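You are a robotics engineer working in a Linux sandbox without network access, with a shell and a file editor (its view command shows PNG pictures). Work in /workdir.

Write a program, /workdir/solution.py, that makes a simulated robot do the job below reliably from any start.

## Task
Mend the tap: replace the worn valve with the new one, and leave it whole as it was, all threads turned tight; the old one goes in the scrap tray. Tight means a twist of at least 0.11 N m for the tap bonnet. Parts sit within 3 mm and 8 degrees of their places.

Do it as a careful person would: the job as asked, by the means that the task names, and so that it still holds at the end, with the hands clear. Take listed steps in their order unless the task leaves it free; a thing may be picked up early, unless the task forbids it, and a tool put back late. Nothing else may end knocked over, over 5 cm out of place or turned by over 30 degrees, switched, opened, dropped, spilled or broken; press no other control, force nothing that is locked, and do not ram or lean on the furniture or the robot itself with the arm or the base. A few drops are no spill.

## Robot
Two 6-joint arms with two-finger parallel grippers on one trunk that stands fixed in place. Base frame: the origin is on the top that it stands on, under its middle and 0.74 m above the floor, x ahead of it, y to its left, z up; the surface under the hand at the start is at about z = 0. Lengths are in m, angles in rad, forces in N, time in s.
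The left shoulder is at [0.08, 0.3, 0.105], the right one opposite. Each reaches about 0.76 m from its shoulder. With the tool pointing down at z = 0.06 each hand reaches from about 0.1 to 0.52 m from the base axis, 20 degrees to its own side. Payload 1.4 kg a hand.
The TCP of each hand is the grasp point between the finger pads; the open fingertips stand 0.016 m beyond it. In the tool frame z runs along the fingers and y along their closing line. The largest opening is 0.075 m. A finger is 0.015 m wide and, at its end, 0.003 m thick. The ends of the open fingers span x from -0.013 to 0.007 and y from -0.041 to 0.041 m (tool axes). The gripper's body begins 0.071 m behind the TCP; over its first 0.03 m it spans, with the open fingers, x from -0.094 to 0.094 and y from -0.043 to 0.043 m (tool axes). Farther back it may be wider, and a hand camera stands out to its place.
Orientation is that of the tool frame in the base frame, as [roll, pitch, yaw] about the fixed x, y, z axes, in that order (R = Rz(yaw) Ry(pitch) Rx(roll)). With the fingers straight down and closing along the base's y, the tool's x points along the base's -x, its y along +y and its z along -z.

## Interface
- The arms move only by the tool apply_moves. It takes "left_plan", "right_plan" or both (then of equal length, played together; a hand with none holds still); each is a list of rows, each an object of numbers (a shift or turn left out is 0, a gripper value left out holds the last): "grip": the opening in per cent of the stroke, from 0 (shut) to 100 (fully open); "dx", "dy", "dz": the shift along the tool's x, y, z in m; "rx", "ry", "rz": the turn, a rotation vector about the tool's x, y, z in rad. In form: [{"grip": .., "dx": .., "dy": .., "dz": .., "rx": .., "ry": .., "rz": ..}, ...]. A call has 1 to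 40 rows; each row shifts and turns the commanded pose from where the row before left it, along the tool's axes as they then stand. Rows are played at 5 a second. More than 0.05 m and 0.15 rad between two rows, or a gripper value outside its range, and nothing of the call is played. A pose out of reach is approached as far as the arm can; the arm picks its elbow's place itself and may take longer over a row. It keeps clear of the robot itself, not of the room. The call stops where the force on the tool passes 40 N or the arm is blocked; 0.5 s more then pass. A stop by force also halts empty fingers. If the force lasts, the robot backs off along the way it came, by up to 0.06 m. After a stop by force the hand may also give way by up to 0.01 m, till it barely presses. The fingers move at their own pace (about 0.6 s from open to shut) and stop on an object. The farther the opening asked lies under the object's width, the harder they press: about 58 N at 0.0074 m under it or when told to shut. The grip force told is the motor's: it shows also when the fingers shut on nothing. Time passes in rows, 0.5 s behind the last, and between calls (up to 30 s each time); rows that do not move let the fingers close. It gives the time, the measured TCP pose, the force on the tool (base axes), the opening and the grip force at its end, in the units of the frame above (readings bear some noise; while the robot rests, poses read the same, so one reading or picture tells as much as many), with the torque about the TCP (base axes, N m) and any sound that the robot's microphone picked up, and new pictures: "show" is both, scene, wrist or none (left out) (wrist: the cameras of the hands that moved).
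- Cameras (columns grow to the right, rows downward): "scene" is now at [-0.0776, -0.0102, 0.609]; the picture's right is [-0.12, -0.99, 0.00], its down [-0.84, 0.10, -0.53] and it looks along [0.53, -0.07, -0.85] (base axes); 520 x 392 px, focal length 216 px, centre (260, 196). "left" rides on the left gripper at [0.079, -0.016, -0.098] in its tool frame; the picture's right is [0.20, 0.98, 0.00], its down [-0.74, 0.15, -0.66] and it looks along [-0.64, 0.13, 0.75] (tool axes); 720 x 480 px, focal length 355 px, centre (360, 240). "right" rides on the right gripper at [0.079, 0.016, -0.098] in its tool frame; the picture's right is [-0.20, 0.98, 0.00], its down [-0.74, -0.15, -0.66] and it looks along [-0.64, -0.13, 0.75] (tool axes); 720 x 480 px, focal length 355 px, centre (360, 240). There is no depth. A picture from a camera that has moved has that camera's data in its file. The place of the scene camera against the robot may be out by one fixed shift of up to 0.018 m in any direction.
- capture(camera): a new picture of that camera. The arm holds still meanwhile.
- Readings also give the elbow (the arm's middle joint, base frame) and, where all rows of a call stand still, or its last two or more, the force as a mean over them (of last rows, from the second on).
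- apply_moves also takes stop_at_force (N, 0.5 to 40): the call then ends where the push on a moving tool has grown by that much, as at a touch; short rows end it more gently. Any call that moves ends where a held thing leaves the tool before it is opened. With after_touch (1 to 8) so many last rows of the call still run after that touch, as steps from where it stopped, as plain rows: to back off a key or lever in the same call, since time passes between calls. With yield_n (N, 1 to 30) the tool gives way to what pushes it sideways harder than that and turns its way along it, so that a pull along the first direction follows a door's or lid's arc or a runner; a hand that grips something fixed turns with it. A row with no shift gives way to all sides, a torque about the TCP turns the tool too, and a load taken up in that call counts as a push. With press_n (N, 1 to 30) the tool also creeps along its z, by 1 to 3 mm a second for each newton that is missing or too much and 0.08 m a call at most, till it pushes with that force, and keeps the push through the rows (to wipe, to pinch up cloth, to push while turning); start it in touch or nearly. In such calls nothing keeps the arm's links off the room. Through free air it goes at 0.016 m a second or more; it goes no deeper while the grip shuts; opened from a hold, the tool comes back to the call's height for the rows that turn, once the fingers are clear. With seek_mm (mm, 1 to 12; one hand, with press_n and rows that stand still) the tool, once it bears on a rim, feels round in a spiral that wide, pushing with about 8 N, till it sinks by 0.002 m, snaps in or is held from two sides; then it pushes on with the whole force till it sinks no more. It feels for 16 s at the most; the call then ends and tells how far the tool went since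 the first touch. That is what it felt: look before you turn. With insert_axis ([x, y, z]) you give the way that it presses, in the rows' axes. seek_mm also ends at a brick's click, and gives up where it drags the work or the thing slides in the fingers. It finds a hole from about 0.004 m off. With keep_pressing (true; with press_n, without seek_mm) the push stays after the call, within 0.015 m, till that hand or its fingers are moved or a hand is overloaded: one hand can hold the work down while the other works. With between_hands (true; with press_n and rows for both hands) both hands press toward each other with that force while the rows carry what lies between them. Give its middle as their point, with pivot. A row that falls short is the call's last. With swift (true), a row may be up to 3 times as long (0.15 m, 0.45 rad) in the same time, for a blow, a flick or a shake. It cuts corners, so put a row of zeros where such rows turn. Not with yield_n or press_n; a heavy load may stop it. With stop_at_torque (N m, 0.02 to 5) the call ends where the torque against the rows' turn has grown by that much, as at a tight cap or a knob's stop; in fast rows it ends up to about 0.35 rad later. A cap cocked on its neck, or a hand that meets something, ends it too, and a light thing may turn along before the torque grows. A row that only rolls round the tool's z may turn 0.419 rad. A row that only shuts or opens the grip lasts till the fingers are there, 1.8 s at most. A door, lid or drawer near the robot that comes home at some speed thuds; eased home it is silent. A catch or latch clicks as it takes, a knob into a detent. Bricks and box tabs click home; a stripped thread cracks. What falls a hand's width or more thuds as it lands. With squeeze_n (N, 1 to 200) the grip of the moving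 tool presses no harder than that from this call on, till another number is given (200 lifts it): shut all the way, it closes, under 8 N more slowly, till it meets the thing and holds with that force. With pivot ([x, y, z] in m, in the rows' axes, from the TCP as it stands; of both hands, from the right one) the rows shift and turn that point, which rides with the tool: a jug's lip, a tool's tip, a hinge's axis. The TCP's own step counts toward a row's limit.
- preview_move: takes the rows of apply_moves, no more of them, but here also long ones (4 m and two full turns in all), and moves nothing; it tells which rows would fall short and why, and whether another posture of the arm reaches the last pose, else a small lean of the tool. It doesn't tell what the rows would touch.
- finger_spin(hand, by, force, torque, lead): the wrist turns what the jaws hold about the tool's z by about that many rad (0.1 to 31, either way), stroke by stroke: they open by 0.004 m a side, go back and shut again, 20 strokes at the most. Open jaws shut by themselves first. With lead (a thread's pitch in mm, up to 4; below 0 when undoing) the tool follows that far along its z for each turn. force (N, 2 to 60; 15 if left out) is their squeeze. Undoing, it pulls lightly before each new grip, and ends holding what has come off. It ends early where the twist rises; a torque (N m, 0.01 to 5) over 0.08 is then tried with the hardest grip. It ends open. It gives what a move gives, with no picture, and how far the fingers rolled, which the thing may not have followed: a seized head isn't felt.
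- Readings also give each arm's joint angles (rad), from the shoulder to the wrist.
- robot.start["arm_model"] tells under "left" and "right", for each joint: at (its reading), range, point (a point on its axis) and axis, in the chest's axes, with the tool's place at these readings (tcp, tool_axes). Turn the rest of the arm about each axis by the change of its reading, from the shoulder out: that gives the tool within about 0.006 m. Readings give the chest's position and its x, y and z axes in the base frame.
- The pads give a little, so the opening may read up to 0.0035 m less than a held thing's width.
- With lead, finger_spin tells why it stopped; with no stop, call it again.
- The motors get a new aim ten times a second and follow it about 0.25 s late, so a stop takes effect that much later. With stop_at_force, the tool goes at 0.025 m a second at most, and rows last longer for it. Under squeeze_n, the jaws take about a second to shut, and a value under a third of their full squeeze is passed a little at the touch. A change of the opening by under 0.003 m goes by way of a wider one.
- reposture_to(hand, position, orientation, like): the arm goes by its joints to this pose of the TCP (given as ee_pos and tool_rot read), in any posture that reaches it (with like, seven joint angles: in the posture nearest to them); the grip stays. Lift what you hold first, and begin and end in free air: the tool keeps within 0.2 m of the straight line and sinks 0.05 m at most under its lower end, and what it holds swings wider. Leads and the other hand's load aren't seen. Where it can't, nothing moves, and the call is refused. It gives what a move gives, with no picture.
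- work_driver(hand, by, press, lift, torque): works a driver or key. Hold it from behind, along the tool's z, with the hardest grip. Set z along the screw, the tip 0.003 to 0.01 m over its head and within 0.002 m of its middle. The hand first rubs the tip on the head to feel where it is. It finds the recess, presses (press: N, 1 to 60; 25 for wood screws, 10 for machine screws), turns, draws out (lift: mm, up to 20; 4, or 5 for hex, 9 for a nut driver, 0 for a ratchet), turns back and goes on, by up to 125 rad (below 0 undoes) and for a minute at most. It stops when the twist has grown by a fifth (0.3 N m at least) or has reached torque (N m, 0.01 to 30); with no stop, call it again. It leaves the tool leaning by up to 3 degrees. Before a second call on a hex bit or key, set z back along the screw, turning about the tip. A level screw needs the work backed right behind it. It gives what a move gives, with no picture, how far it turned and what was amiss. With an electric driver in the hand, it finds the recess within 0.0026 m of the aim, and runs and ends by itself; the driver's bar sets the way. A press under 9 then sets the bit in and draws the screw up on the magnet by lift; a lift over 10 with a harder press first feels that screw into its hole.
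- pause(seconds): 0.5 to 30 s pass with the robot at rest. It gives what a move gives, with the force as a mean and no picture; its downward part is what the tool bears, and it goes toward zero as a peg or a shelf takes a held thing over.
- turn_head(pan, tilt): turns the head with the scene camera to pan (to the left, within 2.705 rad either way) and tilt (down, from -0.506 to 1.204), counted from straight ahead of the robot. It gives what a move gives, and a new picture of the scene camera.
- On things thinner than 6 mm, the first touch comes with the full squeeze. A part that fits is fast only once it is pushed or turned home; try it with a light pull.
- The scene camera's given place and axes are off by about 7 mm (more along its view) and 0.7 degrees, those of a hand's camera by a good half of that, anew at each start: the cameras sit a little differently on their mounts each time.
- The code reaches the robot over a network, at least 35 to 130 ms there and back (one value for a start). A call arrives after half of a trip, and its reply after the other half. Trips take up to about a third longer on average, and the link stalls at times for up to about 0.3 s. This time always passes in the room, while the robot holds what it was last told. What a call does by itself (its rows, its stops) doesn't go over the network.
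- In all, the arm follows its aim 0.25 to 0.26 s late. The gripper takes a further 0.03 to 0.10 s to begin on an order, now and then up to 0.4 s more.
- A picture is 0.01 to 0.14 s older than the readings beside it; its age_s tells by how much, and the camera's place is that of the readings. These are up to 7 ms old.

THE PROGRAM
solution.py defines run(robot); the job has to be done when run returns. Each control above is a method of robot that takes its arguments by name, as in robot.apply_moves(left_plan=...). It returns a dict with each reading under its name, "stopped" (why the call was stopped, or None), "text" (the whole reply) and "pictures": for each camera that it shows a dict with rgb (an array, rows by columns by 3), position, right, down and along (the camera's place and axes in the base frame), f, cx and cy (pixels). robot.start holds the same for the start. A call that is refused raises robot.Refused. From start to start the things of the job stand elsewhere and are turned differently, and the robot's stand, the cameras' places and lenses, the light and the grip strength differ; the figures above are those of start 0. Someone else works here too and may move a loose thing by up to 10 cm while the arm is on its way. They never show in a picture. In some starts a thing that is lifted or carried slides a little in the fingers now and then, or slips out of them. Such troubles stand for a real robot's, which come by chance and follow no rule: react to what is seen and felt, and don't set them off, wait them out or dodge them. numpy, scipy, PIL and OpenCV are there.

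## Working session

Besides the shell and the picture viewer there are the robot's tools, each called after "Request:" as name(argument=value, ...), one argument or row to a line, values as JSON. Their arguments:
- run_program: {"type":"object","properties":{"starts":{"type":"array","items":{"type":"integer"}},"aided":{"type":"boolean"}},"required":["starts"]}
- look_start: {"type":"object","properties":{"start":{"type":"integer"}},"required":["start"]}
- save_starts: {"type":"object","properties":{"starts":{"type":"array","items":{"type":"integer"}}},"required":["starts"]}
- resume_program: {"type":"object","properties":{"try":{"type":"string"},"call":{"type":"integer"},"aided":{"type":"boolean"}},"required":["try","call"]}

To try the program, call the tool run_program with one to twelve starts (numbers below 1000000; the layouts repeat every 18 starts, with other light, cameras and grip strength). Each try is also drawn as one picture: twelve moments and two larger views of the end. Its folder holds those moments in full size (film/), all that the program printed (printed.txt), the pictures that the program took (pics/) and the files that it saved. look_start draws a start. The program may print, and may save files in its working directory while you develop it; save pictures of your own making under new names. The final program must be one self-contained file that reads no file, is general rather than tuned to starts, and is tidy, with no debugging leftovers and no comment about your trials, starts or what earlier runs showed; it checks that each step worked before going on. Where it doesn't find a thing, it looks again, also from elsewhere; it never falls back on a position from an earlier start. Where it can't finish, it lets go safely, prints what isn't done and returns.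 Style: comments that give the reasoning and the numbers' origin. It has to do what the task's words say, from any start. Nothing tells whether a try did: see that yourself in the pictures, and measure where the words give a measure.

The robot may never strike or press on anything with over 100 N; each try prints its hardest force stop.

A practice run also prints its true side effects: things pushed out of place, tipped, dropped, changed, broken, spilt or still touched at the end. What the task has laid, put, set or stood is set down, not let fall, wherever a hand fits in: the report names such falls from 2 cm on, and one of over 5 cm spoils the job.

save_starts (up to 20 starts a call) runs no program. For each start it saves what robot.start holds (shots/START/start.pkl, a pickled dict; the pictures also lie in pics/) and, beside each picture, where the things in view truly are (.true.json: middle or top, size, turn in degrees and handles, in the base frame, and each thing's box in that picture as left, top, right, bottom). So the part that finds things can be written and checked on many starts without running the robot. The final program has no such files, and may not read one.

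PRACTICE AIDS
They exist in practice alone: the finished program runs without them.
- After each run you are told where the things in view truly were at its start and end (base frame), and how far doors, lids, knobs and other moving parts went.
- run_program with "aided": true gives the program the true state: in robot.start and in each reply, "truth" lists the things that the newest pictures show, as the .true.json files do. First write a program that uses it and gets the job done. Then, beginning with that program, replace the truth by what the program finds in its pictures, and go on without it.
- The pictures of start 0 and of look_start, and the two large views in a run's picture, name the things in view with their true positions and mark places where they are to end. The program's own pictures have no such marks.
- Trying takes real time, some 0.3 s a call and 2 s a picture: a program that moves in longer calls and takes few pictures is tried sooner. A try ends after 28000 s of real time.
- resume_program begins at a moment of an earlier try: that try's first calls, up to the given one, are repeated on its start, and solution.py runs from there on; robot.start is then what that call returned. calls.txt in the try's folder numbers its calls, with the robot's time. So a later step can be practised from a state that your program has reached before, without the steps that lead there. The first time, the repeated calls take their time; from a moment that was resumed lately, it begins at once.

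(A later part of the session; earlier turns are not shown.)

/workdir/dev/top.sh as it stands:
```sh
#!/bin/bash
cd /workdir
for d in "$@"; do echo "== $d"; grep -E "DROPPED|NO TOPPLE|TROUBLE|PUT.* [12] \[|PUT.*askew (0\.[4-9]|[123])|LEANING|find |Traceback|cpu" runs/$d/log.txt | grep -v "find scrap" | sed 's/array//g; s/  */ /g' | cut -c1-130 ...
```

```bash
cd /workdir; cat src/70_job.py
```

```text
# ---------------------------------------------------------------- the job

PITCH = 2 * MM      # of the bonnet's right-hand thread
THREAD = 6 * MM     # three turns
HALF_STROKE = 1.8   # the wrist rolls 2.06 rad either way
# The wrist's friction reads as 0.05 to 0.1 N m, so this is well over the 0.11 asked for.
TIGHT = 0.27
# Reach, bearing and roll of poses from which the hand's camera covers the whole bench.
LOOKOUTS = [(0.2, 0.9, 0), (0.28, 0.6, 0), (0.13, 1.2, -0.6), (0.28, 1.2, 0.6), (0.13, 0, 1.2),
            (0.28, 0.6, -0.6), (0.28, 1.2, 1.2), (0.2, 0, -1.2), (0.28, 0.9, -1.8), (0.28, 0.3, -1.2)]


class Job:
    """The steps of the repair, and what to do when one fails."""

    def __init__(self, robot):
        self.arm = Arm(robot)
        valve = dict(seat=73, entry=95, slack=1.2, width=7.8, hold=32)
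        self.worn = Part("worn valve", valve_shape(), **valve, tint=BROWN)
        self.valve = Part("new valve", valve_shape(), **valve)
        self.spring = Part("spring", spring_shape(), seat=89, entry=120, slack=1.6, width=13, hold=15,
                           coiled=True)
        self.bonnet = Part("bonnet", bonnet_shape(), seat=84, entry=95, slack=0.7, width=36, hold=9, rise=11)
        self.lever = Part("lever", lever_shape(), seat=111.5, entry=125.5, slack=1, width=28.2, hold=8,
                          rise=4, tint=BLUE, bladed=True)
        self.tray = Thing("scrap tray", tray_shape())
        self.bench = Bench(robot.turn_head(pan=-0.45, tilt=1.1)["pictures"]["scene"])
        self.eyes = Eyes(self.arm, self.bench, [self.worn, self.spring, self.bonnet, self.lever],
                         [self.valve], self.tray)
        self.hand = Hand(self.arm, self.eyes)
        self.tried = []  # the tool poses of pick-ups so far: a second attempt comes from another side

    # -------------------------------------------------------- looking

    def over_tap(self, roll):
        p = self.eyes.tap()[:3, 3]
        return tool_at(p + UP * CRUISE, self.arm.bearing(p) + roll)

    def lookout(self, reach, bearing, roll):
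        return upright(self.arm.points[0] * [1, 1, 0], bearing) @ tool_at([reach, 0, CRUISE], roll)

    def find_tap(self):
        """Find the tap by its blue lever: where the head saw one, else anywhere within reach."""
        arm, eyes, bench = self.arm, self.eyes, self.bench
        for spot in bench.levers(arm.points[0])[:2] + [self.lookout(*at)[:3, 3] for at in LOOKOUTS[:5]]:
            # The arm may still be 15 mm out, so this first look is from higher up.
            self.hand.travel(tool_at([*spot[:2], 0.19], arm.bearing(spot)), STROKE, 0.19)
            view = eyes.snap()
            if not eyes.see_fingers(view):
                eyes.see_fingers(view, search=True)
            if eyes.find_tap(view):
                return spot
        raise Trouble("the tap was not found")

    def survey(self):
        """Find everything. Seeing the tap from very different postures also calibrates the arm."""
        arm, eyes, bench = self.arm, self.eyes, self.bench
        eyes.see_fingers(eyes.snap(), search=True)
        spot = self.find_tap()
        bearing, seen = arm.bearing(eyes.tap()[:3, 3]), 0
        for T in (self.over_tap(-1.2), self.lookout(0.13, bearing, 0), self.lookout(0.3, bearing + 0.6, -1.9),
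                  self.over_tap(0.3), self.over_tap(1.5)):
            self.hand.travel(T)
            view = eyes.snap()
            eyes.see_fingers(view)
            seen += eyes.see_tap(view, reach=12) or eyes.see_tap(view)
            if self.valve.place is None:
                eyes.find([view], self.valve, fallen=False)
        if seen < 3:
            raise Trouble("the tap was not seen well enough to work on it")
        bench.shift(carried(eyes.tap(), PATCH) - spot)
        eyes.find_tray(bench.view)
        for thing in (self.tray, self.valve):
            if thing.place is None:
                self.search(thing)

    def search(self, thing):
        """Look from here, then from one place after another: first those that face where it last was."""
        if thing.place is not None:
            thing.last, thing.place = thing.place[:3, 3], None
        poses = [self.lookout(*at) for at in LOOKOUTS]
        if thing.last is not None:
            # The middle of the picture falls on the bench 0.12 m ahead of the fingers.
            poses.sort(key=lambda T: np.linalg.norm((carried(T, [-0.12, 0, 0]) - thing.last)[:2]))

        def views():
            yield self.eyes.look()
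            for T in poses:
                self.hand.travel(T, None if self.eyes.held else STROKE)
                yield self.eyes.look()
        if thing is self.tray:
            any(self.eyes.find_tray(view) for view in views())
        else:
            self.eyes.find(views(), thing)
        if thing.place is None:
            raise Trouble(f"the {thing.name} was not found")

    def check_place(self, part, reach):
        """Is a loose part where it is thought to be? If not, it is looked for."""
        seen = self.eyes.see(self.eyes.look(), part, reach)
        if not seen:
            self.search(part)
        return seen

    def see_on_tap(self, part):
        """Look for a part on the tap, from up to three sides."""
        eyes = self.eyes
        if part in eyes.stack:
            eyes.unstack(part)
        for roll in (0.0, -1.0, 1.0):
            self.hand.travel(self.over_tap(roll), STROKE)
            if eyes.see_on_tap(eyes.look(), part):
                return True
        return False

    # -------------------------------------------------------- on the bench

    @staticmethod
    def leans(place, pitches):
        """(yaw, pitch) pairs with the hand over the end of a fallen part that is to come up.

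        That is its top, or the blade of a lever on its back.
        """
        x, y, _ = place[:3, 2] if falls(place) == 1 else -place[:3, 0]
        return [(np.arctan2(way * y, way * x), -way * pitch) for way in (1, -1) for pitch in pitches]

    def grips(self, part):
        """Set one grip on a loose part after another, the best first, and give its (yaw, pitch) pairs."""
        place, pitches = part.place, np.arange(-2, 3) / 4
        part.take()
        if not falls(place):
            # More than 0.5 rad off the lever's blade, a finger would shut on that.
            turns = grid([0, np.pi], np.arange(-2, 3) / 4).sum(1) if part.bladed else np.arange(0, 6.2, 0.1)
            yield grid(heading(place) + turns, pitches)
            return
        ways = self.leans(place, np.arange(7) / 10)
        if part.bladed and falls(place) == 1:
            part.take(ways[0][0])
        yield ways
        # Where those are blocked, it is grabbed from any side, only to be laid where there is room.
        for yaw in ways[0][0] + np.array([0, 5, 1, -1, 4, -4, 2, -2]) * np.pi / 10:
            part.take(yaw, square=False)
            yield grid([yaw, yaw + np.pi], pitches)

    def grasps(self, part, ways, opening):
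        """(cost, tool pose) options for a loose part.

        Most of all the fingers should be along its axis. Then the lever's blade should
        point back, the camera have a clear view, and the wrist be near its middle.
        """
        hand, place = self.hand, part.place
        for yaw, pitch in ways:
            T = hand.off_bench(hand.grasp(part, place, yaw, pitch), opening, 2 * MM)
            if T is not None:
                cost = 6 * askew(inv(T) @ place) + 0.5 * abs(wrap(yaw - self.arm.bearing(T[:3, 3])))
                cost += 3 * (part.bladed and not falls(place)) * abs(wrap(yaw - heading(place)))
                cost += 2 * sum(alike(T, other, 10 * MM, 0.5) for other in self.tried)
                yield cost - 3 * hand.in_sight(raised(T, 0.02), part, place), T

    def approach(self, part):
        """The tool pose and opening for taking a loose part. Close to things, a narrow one may get in."""
        for ways in self.grips(part):
            for opening, clear in ((part.opening, 4 * MM), (part.width + 9 * MM, 0)):
                T = self.hand.choose(self.grasps(part, ways, opening), opening, part, clear)
                if T is not None:
                    return T, opening
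        self.search(part)
        raise Trouble(f"the {part.name} is out of reach")

    def pick_up(self, part):
        """Come down on a loose part, looking on the way, for someone may move it."""
        arm, hand = self.arm, self.hand
        if part.place is None:
            self.search(part)
        T, opening = self.approach(part)
        self.tried.append(T)
        grasp = inv(part.place) @ T
        hand.travel(T, opening)
        for height, reach in ((75 * MM, 12), (30 * MM, 4), (0, 0)):
            arm.move(raised(part.place @ grasp, height), pace=12 * MM)
            if not self.check_place(part, reach):
                raise Trouble(f"the {part.name} was not where it had been")
        arm.trim(part.place @ grasp)
        hand.close_on(part, part.place)
        arm.move(raised(arm.tool(), 20 * MM), pace=8 * MM)
        hand.look()

    @staticmethod
    def postures(part):
        """Lists of (cost, rotation) in which the held part may be let go, the best list first.

        One that was taken lying needs a hand that leans far over to stand it. Where the bench is
        in the way of that, it is let go tilted and rocks upright. A lever on its back first has
        to get onto its side. Where neither can be done, the part is laid as it was found.
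        """
        lean = np.arctan2(-part.in_hand[0, 2], -part.in_hand[2, 2])
        goals = [(0, part.rock)] + [(np.pi / 2, 0.25)] * (falls(part.taken) == 2)
        for goal, rock in goals * part.square:
            most = np.clip(abs(lean) - goal, 0, rock)
            yield [(20 * tilt, rot(part.in_hand[1, :3] * np.sign(lean) * (goal + tilt)))
                   for tilt in np.linspace(0, most, 1 + int(most / 0.08))]
        if falls(part.taken):
            yield [(0, part.taken[:3, :3])]

    def put(self, part, postures, spot, least):
        """The best tool pose for letting the held part go on a spot, or None."""
        hand, bearing, options = self.hand, self.arm.bearing(spot), []
        for cost, R in postures:
            tool = hand.off_bench(part.resting(spot, R) @ inv(part.in_hand), part.opening, 0)
            for yaw in np.arange(0, 2 * np.pi, 0.3) if tool is not None else ():
                T = upright(spot, yaw) @ pose(-spot) @ tool
                if not falls(R) or part is self.worn or self.roomy(part, T @ part.in_hand):
                    # The lever is to be taken again with its blade toward the arm.
                    roll = wrap((yaw if part.bladed and not falls(R) else yaw_of(T)) - bearing)
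                    options.append((cost + 0.5 * abs(roll), T))
        return hand.choose(options, part.opening, least=least)

    def roomy(self, part, place):
        """Could the hand lean well over a part that lay at this place?"""
        over = carried(place, part.middle) * [1, 1, 0] + UP * 20 * MM
        options = [(0, tool_at(over, *way)) for way in self.leans(place, [0.6])]
        return self.hand.choose(options, STROKE) is not None

    def set_down(self, part, T):
        """Lower the held part from over the tool pose T until the bench bears it, and let go."""
        arm, eyes, hand = self.arm, self.eyes, self.hand
        if askew(part.in_hand) > ASKEW:
            hand.travel(T)
        arm.move(raised(T, 15 * MM), pace=15 * MM)
        view = hand.look()
        if part is self.worn and not eyes.see_tray(view, unseen=True):
            raise Trouble("the scrap tray is not where it had been")
        hand.lower(T, 7 * MM)
        place = arm.tool() @ part.in_hand
        hand.let_go(part)
        part.place = upright([*place[:2, 3], carried(place, part.corners)[:, 2].min()], heading(place))
        part.cov = spread(2, 0.5, 0.02, 0.05)
        arm.move(raised(arm.tool(), 25 * MM), pace=8 * MM)
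        if falls(part.taken):
            self.search(part)  # it takes several sides to see how it has come to rest
        else:
            self.check_place(part, 6)

    def free_spots(self, part, bare):
        """Spots for the held part with so much bare bench round them, the best first.

        The hand reaches straight down from 0.17 to 0.38 m off the arm's foot. Near the
        tap the arm's errors are known best, but the hand needs 0.1 m beside its bracket.
        """
        spots = grid(np.arange(0.1, 0.4, 0.01), np.arange(-0.33, 0.05, 0.01), [0.0])
        reach = np.linalg.norm((spots - self.arm.points[0])[:, :2], axis=1)
        cost = away = np.linalg.norm(spots - carried(self.eyes.tap(), [0.015, 0, 0]), axis=1)
        if askew(part.in_hand) > ASKEW:
            # A leaning hand needs all the room it can get, also from the robot's trunk.
            others = [thing.place[:3, 3] for thing in self.eyes.on_bench()] + [np.zeros(3)]
            rooms = [np.linalg.norm(spots - other, axis=1) for other in others]
            cost = -np.min([away - 0.05, reach - 0.15, rooms.pop() - 0.1, *rooms], 0)
        good = (self.bench.free(spots) > bare) & (reach > 0.17) & (reach < 0.38) & (away > 0.1)
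        return spots[good][np.argsort(cost[good])][::2]

    def park(self, part):
        """Put the held part on bare bench: a hand's room from everything, or else a finger's."""
        taken = [thing.place[:3, 3] for thing in self.eyes.on_bench()]
        for postures in self.postures(part):
            for bare, apart, clear in ((0.03, 0.085, 12 * MM), (0.015, 0.05, 4 * MM)):
                for spot in self.free_spots(part, bare):
                    if any(np.linalg.norm(spot - other) < apart for other in taken):
                        continue
                    T = self.put(part, postures, spot, clear)
                    if T is None:
                        continue
                    if self.eyes.see_room(self.hand.look_down(spot, T), spot):
                        self.set_down(part, T)
                        return
                    taken.append(spot)
        raise Trouble(f"there is no room to set the {part.name} down")

    def scrap(self, part):
        """Stand the held part in the middle of the tray, or else lay it there. The floor is 4 mm thick."""
        eyes, hand, tray = self.eyes, self.hand, self.tray
        for _ in range(3):
            if tray.place is not None:
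                spot = carried(tray.place, UP * 4 * MM)
                options = (self.put(part, postures, spot, 4 * MM) for postures in self.postures(part))
                T = next((T for T in options if T is not None), None)
                if T is not None and eyes.see_tray(hand.look_down(spot, T)):
                    break
            self.search(tray)
        else:
            raise Trouble("the scrap tray is out of reach")
        self.set_down(part, T)
        if not self.scrapped(part):
            raise Trouble(f"the {part.name} is not in the tray")

    def scrapped(self, part):
        return part.place is not None and self.eyes.in_tray(carried(part.place, part.middle))

    # -------------------------------------------------------- at the tap

    def grip_on_tap(self, part, roll, height=CRUISE):
        """Grip the tap's top part where it sits. Height 0: the open fingers are round it already."""
        arm, eyes, hand = self.arm, self.eyes, self.hand
        yaw = eyes.facing if part is self.lever else arm.bearing(eyes.tap()[:3, 3]) + roll

        def goal(over=0.0):
            return hand.grasp(part, raised(eyes.tap(), part.level + over), yaw)
        hand.travel(goal(), part.opening, height)
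        if height:
            arm.move(goal(10 * MM), pace=10 * MM)
            eyes.look()
            arm.move(goal(), pace=4 * MM)
        arm.trim(goal())
        hand.close_on(part, eyes.tap() @ upright(UP * part.level, part.heading))

    def turn_bonnet(self, angle, pace, push=0.0):
        """Turn the held bonnet round the tap's axis, following the thread."""
        arm, axis, part = self.arm, self.eyes.tap(), self.bonnet
        T, n = inv(axis) @ raised(arm.tool(), -push), int(np.ceil(abs(angle) / pace))
        angles = angle * np.arange(1, n + 1) / n
        arm.follow([axis @ upright(UP * PITCH * a / (2 * np.pi), a) @ T for a in angles], free=False)
        part.level = np.clip(part.level + PITCH * angle / (2 * np.pi), part.seat, part.seat + THREAD)

    def undo_bonnet(self):
        """Stroke by stroke, until the bonnet follows a light pull (6 mm of aim, about 8 N).

        On its thread it gives by under 1 mm; once free it rises by about 4 mm or more.
        """
        arm, part = self.arm, self.bonnet
        for stroke in range(9):
            self.grip_on_tap(part, -HALF_STROKE, 0 if stroke else CRUISE)
            self.turn_bonnet(2 * HALF_STROKE, 0.14)
            if part.level > part.seat + THREAD - MM:
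                T = arm.tool()
                arm.move(raised(T, 6 * MM), pace=2 * MM, free=False)
                if arm.tool()[2, 3] - T[2, 3] > 2.5 * MM:
                    return
            self.hand.let_go(part)
        raise Trouble("the bonnet does not come undone")

    def take_off(self, part):
        """Lift the tap's top part off, slowly while it is still guided. The lever pops off at 5 to 8 N."""
        arm, hand = self.arm, self.hand
        if part is self.bonnet:
            self.undo_bonnet()
        else:
            self.grip_on_tap(part, 0.0)
        arm.move(raised(arm.tool(), max(part.entry - part.level, 0) + 3 * MM), pace=3 * MM, free=False)
        self.eyes.unstack(part)
        hand.travel(arm.tool())
        hand.look()

    def lead_in(self, part, roll, level):
        """Bring the held part down into its place until it rests, with its foot at that level.

        A part that misses is lifted and tried a little aside, in a widening
        spiral; dragged over the rim it would tilt in the fingers.
        """
        arm, eyes, hand = self.arm, self.eyes, self.hand
        yaw = 0.0  # of the part on the tap: only the lever's matters, the others suit the wrist
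        if part is not self.lever:
            yaw = arm.bearing(eyes.tap()[:3, 3]) + roll - yaw_of(inv(part.in_hand)) - eyes.facing

        def goal(level, aside=np.zeros(3)):
            return eyes.tap() @ upright(aside + UP * level, yaw) @ inv(part.in_hand)
        if askew(part.in_hand) > ASKEW or arm.room(arm.solve(goal(level))) < 0.01:
            raise Trouble(f"the {part.name} is held awkwardly")
        hand.travel(goal(level))
        hand.look()
        for attempt in range(14):
            arm.move(goal(part.entry + 4 * MM), pace=4 * MM)
            hand.look()
            aside = rot(UP * 2.4 * attempt)[:, 0] * 0.6 * part.slack * np.sqrt(max(attempt - 1, 0))
            arm.trim(goal(part.entry + 2 * MM, aside), 0.35 * MM, part.in_hand[:3, 3])
            arm.dip(arm.tool()[2, 3] - goal(part.entry - 3 * MM)[2, 3])
            if hand.lower(goal(level, aside)) < 2 * MM:
                part.level = level
                eyes.stack.append(part)
                return goal(level)
        raise Trouble(f"the {part.name} does not go into its place")

    def snap_on(self, part):
        """Press the lever home, in steps of about 5 N, until it is heard to snap."""
        self.arm.heard = ""
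        T = self.lead_in(part, 0.0, part.seat + MM)
        for beyond in (10, 15, 20):
            self.hand.lower(T, beyond * MM)
            if "snap" in self.arm.heard:
                return
        raise Trouble("the lever does not snap on")

    def screw_on(self, part):
        """Turn the bonnet down under a light push: quickly at first, then feeling for the twist."""
        arm, twist = self.arm, 0.0
        self.lead_in(part, HALF_STROKE, part.seat + THREAD)
        for stroke in range(8):
            if stroke:
                self.hand.let_go(part)
                self.grip_on_tap(part, HALF_STROKE, 0)
            left, push = 2 * HALF_STROKE, 3 * MM
            while left > 0.01:
                # The twist rises over the last 0.4 rad, and steeply at the very end.
                step = 1.2 if part.level > part.seat + 1.5 * MM else 0.15 if twist < 0.14 else 0.05
                self.turn_bonnet(-min(step, left), 0.14 if step > 1 else 0.075, push)
                left, push, twist = left - step, 0.0, max(twist, arm.reply["right_ft_torque"][2])
                if twist > TIGHT:
                    return
        raise Trouble("the bonnet does not get tight")

    # -------------------------------------------------------- the steps

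    def remove(self, part):
        """A part that has fallen on the bench may stay there, unless it is the worn valve."""
        if part in self.eyes.stack:
            self.take_off(part)
        elif part is self.worn and not self.scrapped(part):
            self.pick_up(part)
        else:
            return
        (self.scrap if part is self.worn else self.park)(part)

    def install(self, part):
        """Put a part on the tap, and see that it sits within 3 mm and 5 degrees (the task allows 8)."""
        if part in self.eyes.stack:
            self.take_off(part)
        else:
            self.pick_up(part)
        if part is self.bonnet:
            self.screw_on(part)
        elif part is self.lever:
            self.snap_on(part)
        else:
            self.lead_in(part, 0.0, part.seat)
        self.hand.let_go(part)
        if not self.see_on_tap(part) or part.level > part.seat + 3 * MM or abs(part.heading) > 0.09:
            raise Trouble(f"the {part.name} does not sit in its place")
        part.level = part.seat

    def free_hand(self, part):
        """After a trouble: leave the part where it is safe, on the tap or on the bench."""
        arm, eyes, hand = self.arm, self.eyes, self.hand
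        if eyes.held and hand.holds(part) and part not in eyes.stack:
            self.park(part)
        elif eyes.held or arm.reply["right_grasp_force"] > 5:
            if part.place is None:
                part.last = arm.tool()[:3, 3]
            hand.let_go(part)
        hand.travel(arm.tool())

    def recover(self, part):
        """After a trouble: empty the hand, and see where the part has got to."""
        self.free_hand(part)
        if part.place is None and not self.see_on_tap(part):
            self.search(part)

    def forget(self):
        """After a survey that failed, nothing that it learnt is trusted."""
        self.arm.forget()
        self.valve.place = self.tray.place = None

    @staticmethod
    def persist(step, recover, attempts, *part):
        """Do a step; after a trouble, recover and begin it anew."""
        for attempt in range(1, attempts + 1):
            try:
                if attempt > 1:
                    recover(*part)
                return step(*part)
            except Trouble as trouble:
                if attempt == attempts:
                    raise
                print(f"Trying again, since {trouble}.")

    def give_up(self, part):
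        """Empty the hand. Failing a good spot, the part goes straight down until something bears it."""
        arm, hand = self.arm, self.hand
        with suppress(Trouble):
            self.free_hand(part)
        with suppress(Trouble):
            if self.eyes.held:
                height = carried(arm.tool() @ part.in_hand, part.corners)[:, 2].min()
                hand.lower(raised(arm.tool(), -height))
                hand.let_go(part)

    def mend(self):
        """All steps in their order; the hand ends 0.1 m over the tap, clear of everything."""
        steps = [(self.remove, part) for part in (self.lever, self.bonnet, self.spring, self.worn)]
        steps += [(self.install, part) for part in (self.valve, self.spring, self.bonnet, self.lever)]
        try:
            self.persist(self.survey, self.forget, 3)
            while steps:
                self.persist(steps[0][0], self.recover, 12, steps[0][1])
                steps.pop(0)
            print("The tap is mended.")
        except Trouble as trouble:
            print(f"Stopped, since {trouble}. Not done:",
                  ", ".join(f"{step.__name__} the {part.name}" for step, part in steps))
            self.give_up(steps[0][1])
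        with suppress(Trouble):
            self.hand.travel(self.arm.tool(), height=0.22)


def run(robot):
    Job(robot).mend()
```

```bash
cd /workdir; dev/top.sh 032_start2 032_start13; cat dev/tail.py dev/lg.py
```

```text
== 032_start2
[6] find new valve (([162.1, -60.1, 0.3]), 0, ([-0. , -0.1, 10. ]))
[30] DROPPED lever [ 249.4 -101.4 63.5] 1.23
[33] TROUBLE the lever has left the fingers
[47] find lever (([188.5, -58.7, 16.3]), 2, ([ -0.4, -0.1, -10. ]))
[93] DROPPED bonnet [ 278.3 -151.5 50. ] 0.73
[96] TROUBLE the bonnet has left the fingers
[126] find bonnet (([ 284.9, -124.3, 17.7]), 1, ([-2. , 9.8, 0.3]))
[233] LEANING bonnet square 0.0359 askew 1.04 lean 0.54 roll 1.06
[235] TROUBLE the bonnet is held awkwardly
[236] PUT bonnet 0 [ 400. -330. 0.] askew 1.05 lean 0.88 roll 0.69
[256] find bonnet (([ 402.1, -329.2, -0.1]), 0, ([-0.1, 0. , 10. ]))
[372] find lever (([188.4, -57.1, 16.1]), 2, ([ 0.1, 0.5, -10. ]))
[372] TROUBLE the lever was not where it had been
[384] LEANING lever square 0.0282 askew 3.08 lean 0.04 roll 0.65
[386] TROUBLE the lever is held awkwardly
[413] PUT lever 2 [340. -50. 0.] askew 3.06 lean 0.06 roll 1.00
[427] find lever (([340.3, -49.8, 16.9]), 2, ([ 0.1, 0.1, -10. ]))
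[439] LEANING lever square 0.0282 askew 2.53 lean 0.61 roll 1.18
[441] TROUBLE the lever is held awkwardly
[470] PUT lever 1 [340. -50. 0.] askew 2.52 lean 0.70 roll 1.53
[485] find lever (([351.8, -69.2, 15.6]), 2, ([ 0.3, 0.2, -10. ]))
[499] LEANING lever square 0.0282 askew 2.56 lean 0.59 roll 1.49
[501] TROUBLE the lever is held awkwardly
[530] PUT lever 1 [340. -50. 0.] askew 2.55 lean 0.73 roll 1.51
[544] find lever (([354.4, -72.6, 15.5]), 2, ([ 0.2, 0.3, -10. ]))
[561] LEANING lever square 0.0282 askew 2.58 lean 0.58 roll 1.30
[563] TROUBLE the lever is held awkwardly
[573] PUT lever 2 [ 400. -330. 0.] askew 2.55 lean 0.60 roll -0.06
[587] find lever (([ 403.1, -329.3, 15.4]), 2, ([ 0., -0., -10.]))
[598] LEANING lever square 0.0279 askew 2.54 lean 0.60 roll -0.06
[600] TROUBLE the lever is held awkwardly
[629] PUT lever 1 [340. -50. 0.] askew 2.53 lean 0.71 roll 1.54
[643] find lever (([347.4, -58.3, 17.3]), 2, ([ 1., -0., -10.]))
[667] LEANING lever square 0.0282 askew 2.46 lean 0.69 roll 1.51
[669] TROUBLE the lever is held awkwardly
[697] PUT lever 1 [340. -50. 0.] askew 2.48 lean 0.66 roll 1.20
[712] find lever (([342.8, -65.5, 15.5]), 2, ([ 0.2, 0.2, -10. ]))
[725] LEANING lever square 0.0279 askew 2.57 lean 0.58 roll 0.05
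[727] TROUBLE the lever is held awkwardly
[737] PUT lever 2 [ 400. -330. 0.] askew 2.57 lean 0.58 roll -0.05
[751] find lever (([ 394.8, -332.2, 15.3]), 2, ([ 0.1, -0. , -10. ]))
[762] LEANING lever square 0.0279 askew 2.63 lean 0.51 roll -0.23
[764] TROUBLE the lever is held awkwardly
[773] PUT lever 2 [ 400. -330. 0.] askew 2.63 lean 0.52 roll 0.06
[788] find lever (([ 395.3, -329.3, 15.5]), 2, ([ -0.2, -0.1, -10. ]))
[798] LEANING lever square 0.0282 askew 2.62 lean 0.52 roll 0.08
[800] TROUBLE the lever is held awkwardly
[809] PUT lever 2 [ 400. -330. 0.] askew 2.62 lean 0.52 roll 0.07
[823] find lever (([ 400.3, -330.3, 15.2]), 2, ([ 0., -0., -10.]))
[834] LEANING lever square 0.0279 askew 2.64 lean 0.50 roll 0.07
[836] TROUBLE the lever is held awkwardly
[845] PUT lever 2 [ 400. -330. 0.] askew 2.65 lean 0.49 roll 0.07
[859] find lever (([ 396.9, -331.2, 15.4]), 2, ([ -0. , -0.1, -10. ]))
[869] LEANING lever square 0.0282 askew 2.63 lean 0.51 roll 0.07
[871] TROUBLE the lever is held awkwardly
[880] PUT lever 2 [ 400. -330. 0.] askew 2.64 lean 0.50 roll 0.08
[894] find lever (([ 395.7, -330.6, 15.5]), 2, ([ -0.1, -0.1, -10. ]))
[896] cpu 462 pics 170
== 032_start13
[6] find new valve None
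[8] find new valve None
[10] find new valve (([225.5, -55.2, 0.2]), 0, ([ 0., 0., 10.]))
[35] DROPPED lever [ 229.5 -260. 50. ] 1.10
[38] TROUBLE the lever has left the fingers
[54] find lever (([ 242.1, -233.7, -0.6]), 0, ([ 0., 0., 10.]))
[119] TROUBLE a move ended early: stopped in row 11 (right hand): the held thing left the tool; the commanded pose is now the meas
[149] find spring (([ 164.1, -330.9, 6.4]), 1, ([5. , 8.7, 0. ]))
[216] find spring (([ 162.7, -332.6, 6.3]), 1, ([2.6, 9.7, 0. ]))
[216] TROUBLE the spring was not where it had been
[303] LEANING spring ANY 0.0218 askew 1.57 lean 0.50 roll -0.04
[305] TROUBLE the spring is held awkwardly
[319] PUT spring 1 [240. 30. 0.] askew 1.57 lean 0.50 roll 1.08
[333] find spring (([249.2, 38.8, 6.3]), 1, ([-7.1, -7.1, 0. ]))
[357] LEANING spring square 0.0126 askew 0.97 lean 0.54 roll -0.28
[359] TROUBLE the spring is held awkwardly
[360] PUT spring 0 [240. 30. 0.] askew 0.98 lean 0.69 roll 1.48
[374] find spring (([229.1, 38.4, 6.3]), 1, ([-8.7, 5. , 0. ]))
[388] find spring (([209.9, 49.5, 6.3]), 1, ([ 8.7, -5. , 0. ]))
[388] TROUBLE the spring was not where it had been
[398] LEANING spring square 0.0129 askew 0.97 lean 0.56 roll 1.52
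[400] TROUBLE the spring is held awkwardly
[401] PUT spring 0 [240. 30. 0.] askew 0.98 lean 0.69 roll 1.48
[402] TROUBLE a move ended early: stopped in row 10 (right hand): the held thing left the tool; the commanded pose is now the meas
[414] find spring (([237.9, -14. , 6.4]), 1, ([-2.6, -9.7, 0. ]))
[426] LEANING spring square 0.0126 askew 0.97 lean 0.54 roll 0.31
[428] TROUBLE the spring is held awkwardly
[429] PUT spring 0 [240. 30. 0.] askew 0.98 lean 0.70 roll 1.47
[449] find spring (([237.7, 33.1, -0.8]), 0, ([ 0., 0., 10.]))
[643] find lever (([ 242.6, -233. , -0.5]), 0, ([ 0. , 0.1, 10. ]))
[643] TROUBLE the lever is out of reach
[649] find lever (([ 242.3, -234.5, -0.6]), 0, ([ 0., 0., 10.]))
[649] TROUBLE the lever is out of reach
[655] find lever (([ 242.2, -233.5, -0.5]), 0, ([ 0. , 0.1, 10. ]))
[655] TROUBLE the lever is out of reach
[661] find lever (([ 242.1, -233.5, -0.5]), 0, ([ 0.1, 0. , 10. ]))
[661] TROUBLE the lever is out of reach
[667] find lever (([ 242.2, -233.2, -0.3]), 0, ([ 0., 0., 10.]))
[667] TROUBLE the lever is out of reach
[673] find lever (([ 242.3, -233.9, -0.5]), 0, ([ 0., 0., 10.]))
[673] TROUBLE the lever is out of reach
[679] find lever (([ 242.2, -233. , -0.2]), 0, ([ 0., 0., 10.]))
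[679] TROUBLE the lever is out of reach
[685] find lever (([ 242.2, -233.4, -0.4]), 0, ([ 0. , 0.1, 10. ]))
[685] TROUBLE the lever is out of reach
[691] find lever (([ 242. , -233.1, -0.4]), 0, ([ 0., 0., 10.]))
[691] TROUBLE the lever is out of reach
[697] find lever (([ 242. , -233.5, -0.3]), 0, ([ 0. , 0.1, 10. ]))
[697] TROUBLE the lever is out of reach
[703] find lever (([ 242. , -233.1, -0.3]), 0, ([ 0., 0., 10.]))
[703] TROUBLE the lever is out of reach
[709] find lever (([ 242. , -233.1, -0.4]), 0, ([ 0., 0., 10.]))
[709] TROUBLE the lever is out of reach
[711] cpu 313 pics 145


# ======================= dev tail =======================
import pickle as _pk, traceback as _tb, sys as _sys, functools as _ft, time as _time
np.set_printoptions(precision=1, suppress=True, linewidth=220)
LOG=[]; TXT=[]; NCALL=[0]; JOB=[None]; CHK={}
def say(*a): TXT.append(f'[{NCALL[0]}] '+' '.join(str(x) for x in a))
class Spy:
    def __init__(s,r): s._r=r; s.start=r.start; s.Refused=r.Refused; s.truth={}
    def __getstate__(s): return {}
    def __getattr__(s,name):
        if name.startswith('_'): raise AttributeError(name)
        f=getattr(s._r,name)
        def call(**kw):
            o=f(**kw); NCALL[0]+=1
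            if o.get('truth'): s.truth={t['name']:t for t in o['truth']}
            rec={k:v for k,v in o.items() if k not in('pictures',)}
            rec['pictures']={c:{k:(cv2.imencode('.png',np.asarray(v))[1].tobytes() if k=='rgb' else v) for k,v in p.items()} for c,p in (o.get('pictures') or {}).items()}
            j=JOB[0]; stk=[]; fr=_sys._getframe(1)
            while fr is not None and fr.f_code.co_name!='run':
                if fr.f_code.co_name not in('w','<genexpr>'): stk.append(fr.f_code.co_name)
                fr=fr.f_back
            info={'stack':stk[::-1]}
            if j is not None and hasattr(j,'eyes'):
                e=j.eyes; info.update(state=j.arm.state.copy(),q=j.arm.q.copy(),aim=j.arm.aim.copy(),width=j.arm.width,held=e.held and (e.held.name,e.held.in_hand.copy()),
                    places={t.name:t.place.copy() for t in e.on_bench()},parts=[p.name for p in e.stack])
            LOG.append((name,kw,rec,info))
            extra=[l for l in o.get('text','').split('\n') if not l.startswith(('time_s','left_','right_','chest','head pan','right joints allow'))]
            if name!='preview_move' and name!='capture' and (o.get('stopped') or any(extra)): say('  !',name,'>'.join(stk[::-1][1:]),'|',o.get('stopped'),'|',' '.join(extra)[:300])
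            return o
        return call
def _wrap(cls,name,before=None,after=None):
    f=getattr(cls,name)
    @_ft.wraps(f)
    def w(s,*a,**k):
        if before: before(s,*a,**k)
        r=f(s,*a,**k)
        if after: after(s,r,*a,**k)
        return r
    setattr(cls,name,w)
def _nm(a): return ' '.join(x.name for x in a if isinstance(x,Thing))
LAST=[None]
def _fit(s,r,*a,**k): LAST[0]=r
_wrap(View,'fit',after=_fit)
def _cal(s,r,v,shape,place,*a,**k):
    d,_,sh=LAST[0]
    if place==s.tap: d=gap(pose(UP*.1),nudged(np.eye(4),d)@pose(UP*.1))
    say('   cal','tap' if place==s.tap else 'fing',int(r),f'{sh:.2f}',d*1000)
_wrap(Eyes,'calibrate',after=_cal)
def _see(s,r,v,p,*a,**k): say('   see',p.name,int(r),f'{LAST[0][2]:.2f}',LAST[0][0]*1000,None if p.place is None else p.place[:3,3]*1000)
_wrap(Eyes,'see',after=_see)
_wrap(Eyes,'find',after=lambda s,r,v,p,*a,**k: say('   find',p.name,None if p.place is None else (p.place[:3,3]*1000,falls(p.place),p.place[:3,2]*10)))
_N=[0]
_wrap(Arm,'trim',before=lambda *a,**k:_N.__setitem__(0,NCALL[0]),after=lambda s,r,T,w=0,tip=(0,0,0): say('   trim',NCALL[0]-_N[0],(carried(s.tool(),tip)-carried(T,tip))*1000,gap(T,s.tool())[3:]*1000))
def _foot(j): 
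    p=j.eyes.held; return ((j.arm.tool()@p.in_hand)[:3,3]-j.eyes.tap()[:3,3]-UP*p.entry)*1000
_wrap(Arm,'dip',after=lambda s,r,*a: say('   dip',_foot(JOB[0])))
_wrap(Eyes,'see_held',after=lambda s,r,v: say('   held',int(r),f'{LAST[0][2]:.2f}',s.held.in_hand[:3,3]*1000,s.held.in_hand[:2,2]*1000,round(np.degrees(wrap(heading(s.held.in_hand)-np.pi)),1) if s.held.bladed else ''))
_wrap(Hand,'lower',after=lambda s,r,T,*a,**k: say('   lower',gap(T,s.arm.tool())*1000,s.arm.reply['right_ft_force']))
_wrap(Hand,'close_on',after=lambda s,r,p,*a,**k: say('   close',p.name,s.arm.width,p.in_hand[:3,3]*1000))
_wrap(Eyes,'see_on_tap',after=lambda s,r,v,p: say('   on_tap',p.name,r and (round((p.level-p.seat)*1000,1),round(np.degrees(p.heading),1))))
_wrap(Eyes,'see_tray',after=lambda s,r,v,**k: say('   tray',int(r)))
_room=Eyes.see_room
def _rm(s,v,p): r=_room(v,p); say('   room',int(r)); return r
Eyes.see_room=_rm
_wrap(Job,'screw_on',after=lambda s,r,p: say('   twist',s.arm.reply['right_ft_torque'][2]))
_init=Trouble.__init__
def _tr(s,*a): _init(s,*a); say('TROUBLE',*a)
Trouble.__init__=_tr
def _step(name):
    def before(s,*a,**k):
        say(name,_nm(a),'t=%.0f'%s.arm.reply['time_s'])
        pass
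    return before
def _state(j):
    a=j.arm; e=j.eyes
    return dict(arm={k:v for k,v in a.__dict__.items() if k not in('robot','reply')},stack=[p.name for p in e.stack],untouched=e.untouched,held=e.held and e.held.name,
        things={t.name:{k:v for k,v in t.__dict__.items() if k in('place','cov','in_hand','gripped','level','last','heading')} for t in e.parts+[e.tray]})
for _n,_f in list(vars(Job).items()):
    if callable(_f) and _n not in('__init__','mend','over_tap','free_spots','persist','check_place','lookout','put','roomy','leans','grasps','grips','postures','approach','turn_bonnet','scrapped','grip_on_tap','remove','install'): _wrap(Job,_n,before=_step(_n))
_wrap(Job,'__init__',before=lambda s,*a: JOB.__setitem__(0,s))
_run=run
def run(robot):
    spy=Spy(robot); t0=_time.process_time()
    try: _run(spy)
    except Exception:
        say(_tb.format_exc()); print(_tb.format_exc()[-600:])
    finally:
        say('cpu',round(_time.process_time()-t0),'pics',sum(len(l[2]['pictures']) for l in LOG))
        st={k:v for k,v in robot.start.items()}
        _pk.dump(dict(start=st,log=LOG,chk=CHK),open('log.pkl','wb')); open('log.txt','w').write('\n'.join(TXT)+'\n')
import sys,glob,pickle,time,json,os
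sys.path.insert(0,'/workdir/dev')
exec(''.join(open(f).read() for f in sorted(glob.glob('/workdir/src/*.py'))))
import vz
np.set_printoptions(precision=1, suppress=True, linewidth=220)
class R: pass
class Run:
    def __init__(s,name):
        s.dir=f'/workdir/runs/{name}'; d=pickle.load(open(s.dir+'/log.pkl','rb')); s.start,s.log,s.chk=d['start'],[None]+d['log'],d['chk']
        r=R(); r.start=s.start; s.arm=Arm(r)
    def at(s,k,after=False):
        "arm as at reply k (state before that reply was used)"
        name,kw,o,info=s.log[k]; a=s.arm
        if 'q' in info: a.q=info['q'].copy(); a.state=info['state'].copy(); a.width=info['width']; a.aim=info['aim']
        if after and k+1<len(s.log): a.state=s.log[k+1][3]['state'].copy()
        if 'right_ee_pos' in o: a.read(o)
        return a
    def pic(s,k,cam='right'):
        p=dict(s.log[k][2]['pictures'][cam]); p['rgb']=cv2.imdecode(np.frombuffer(p['rgb'],np.uint8),-1); return p
    def view(s,k):
        a=s.at(k,True); return View(s.pic(k),a.tool()@a.seat())
    def truth(s,k): return {t['name']:t for t in s.log[k][2].get('truth') or []}
    def pics(s): return [k for k in range(1,len(s.log)) if 'right' in s.log[k][2]['pictures']]
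SH={'lever':lever_shape,'bonnet':bonnet_shape,'spring':spring_shape,'new valve':valve_shape,'worn valve':valve_shape}
def crop(v,shape,T,s=4,half=60,draw=True,label='',gain=1.3,extra=None):
    c=v.project(carried(T,np.vstack(shape.corners))); c=(c.min(0)+c.max(0))/2
    x,y=np.clip(c.round().astype(int),half,[720-half,480-half]); box=(x-half,y-half,x+half,y+half)
    im=vz.zoom(v.rgb,box,s,gain,grid=0)
    if draw: vz.dots(im,box,s,v.edges(shape,T)[1],(255,0,0),1.3)
    if extra is not None: vz.dots(im,box,s,v.project(extra),(0,255,0),1.3)
    cv2.putText(im,label,(5,15),0,.5,(255,255,0)); return im
def job_at(r,k):
    "a Job with the knowledge it had when picture k came"
    class RB:
        start=r.start
        def turn_head(s,**kw): return {'pictures':{'scene':r.pic(1,'scene')}}
    if not hasattr(r,'job'): r.job=Job(RB())
    j=r.job; a=r.at(k); i=r.log[k][3]; cov=j.arm.cov
    j.arm.q,j.arm.state,j.arm.width=a.q.copy(),a.state.copy(),a.width
    by={t.name:t for t in j.eyes.parts+[j.tray]}
    for t in by.values(): t.place=i['places'].get(t.name)
    j.eyes.stack[:]=[by[n] for n in i['parts']]
    j.eyes.untouched=min(len(l[3]['parts']) for l in r.log[1:k+1] if 'parts' in l[3])
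    j.eyes.held=i['held'] and by[i['held'][0]]
    if j.eyes.held: j.eyes.held.in_hand=j.eyes.held.gripped=i['held'][1]
    return j,j.eyes.aimed(View(r.pic(k),None))
```

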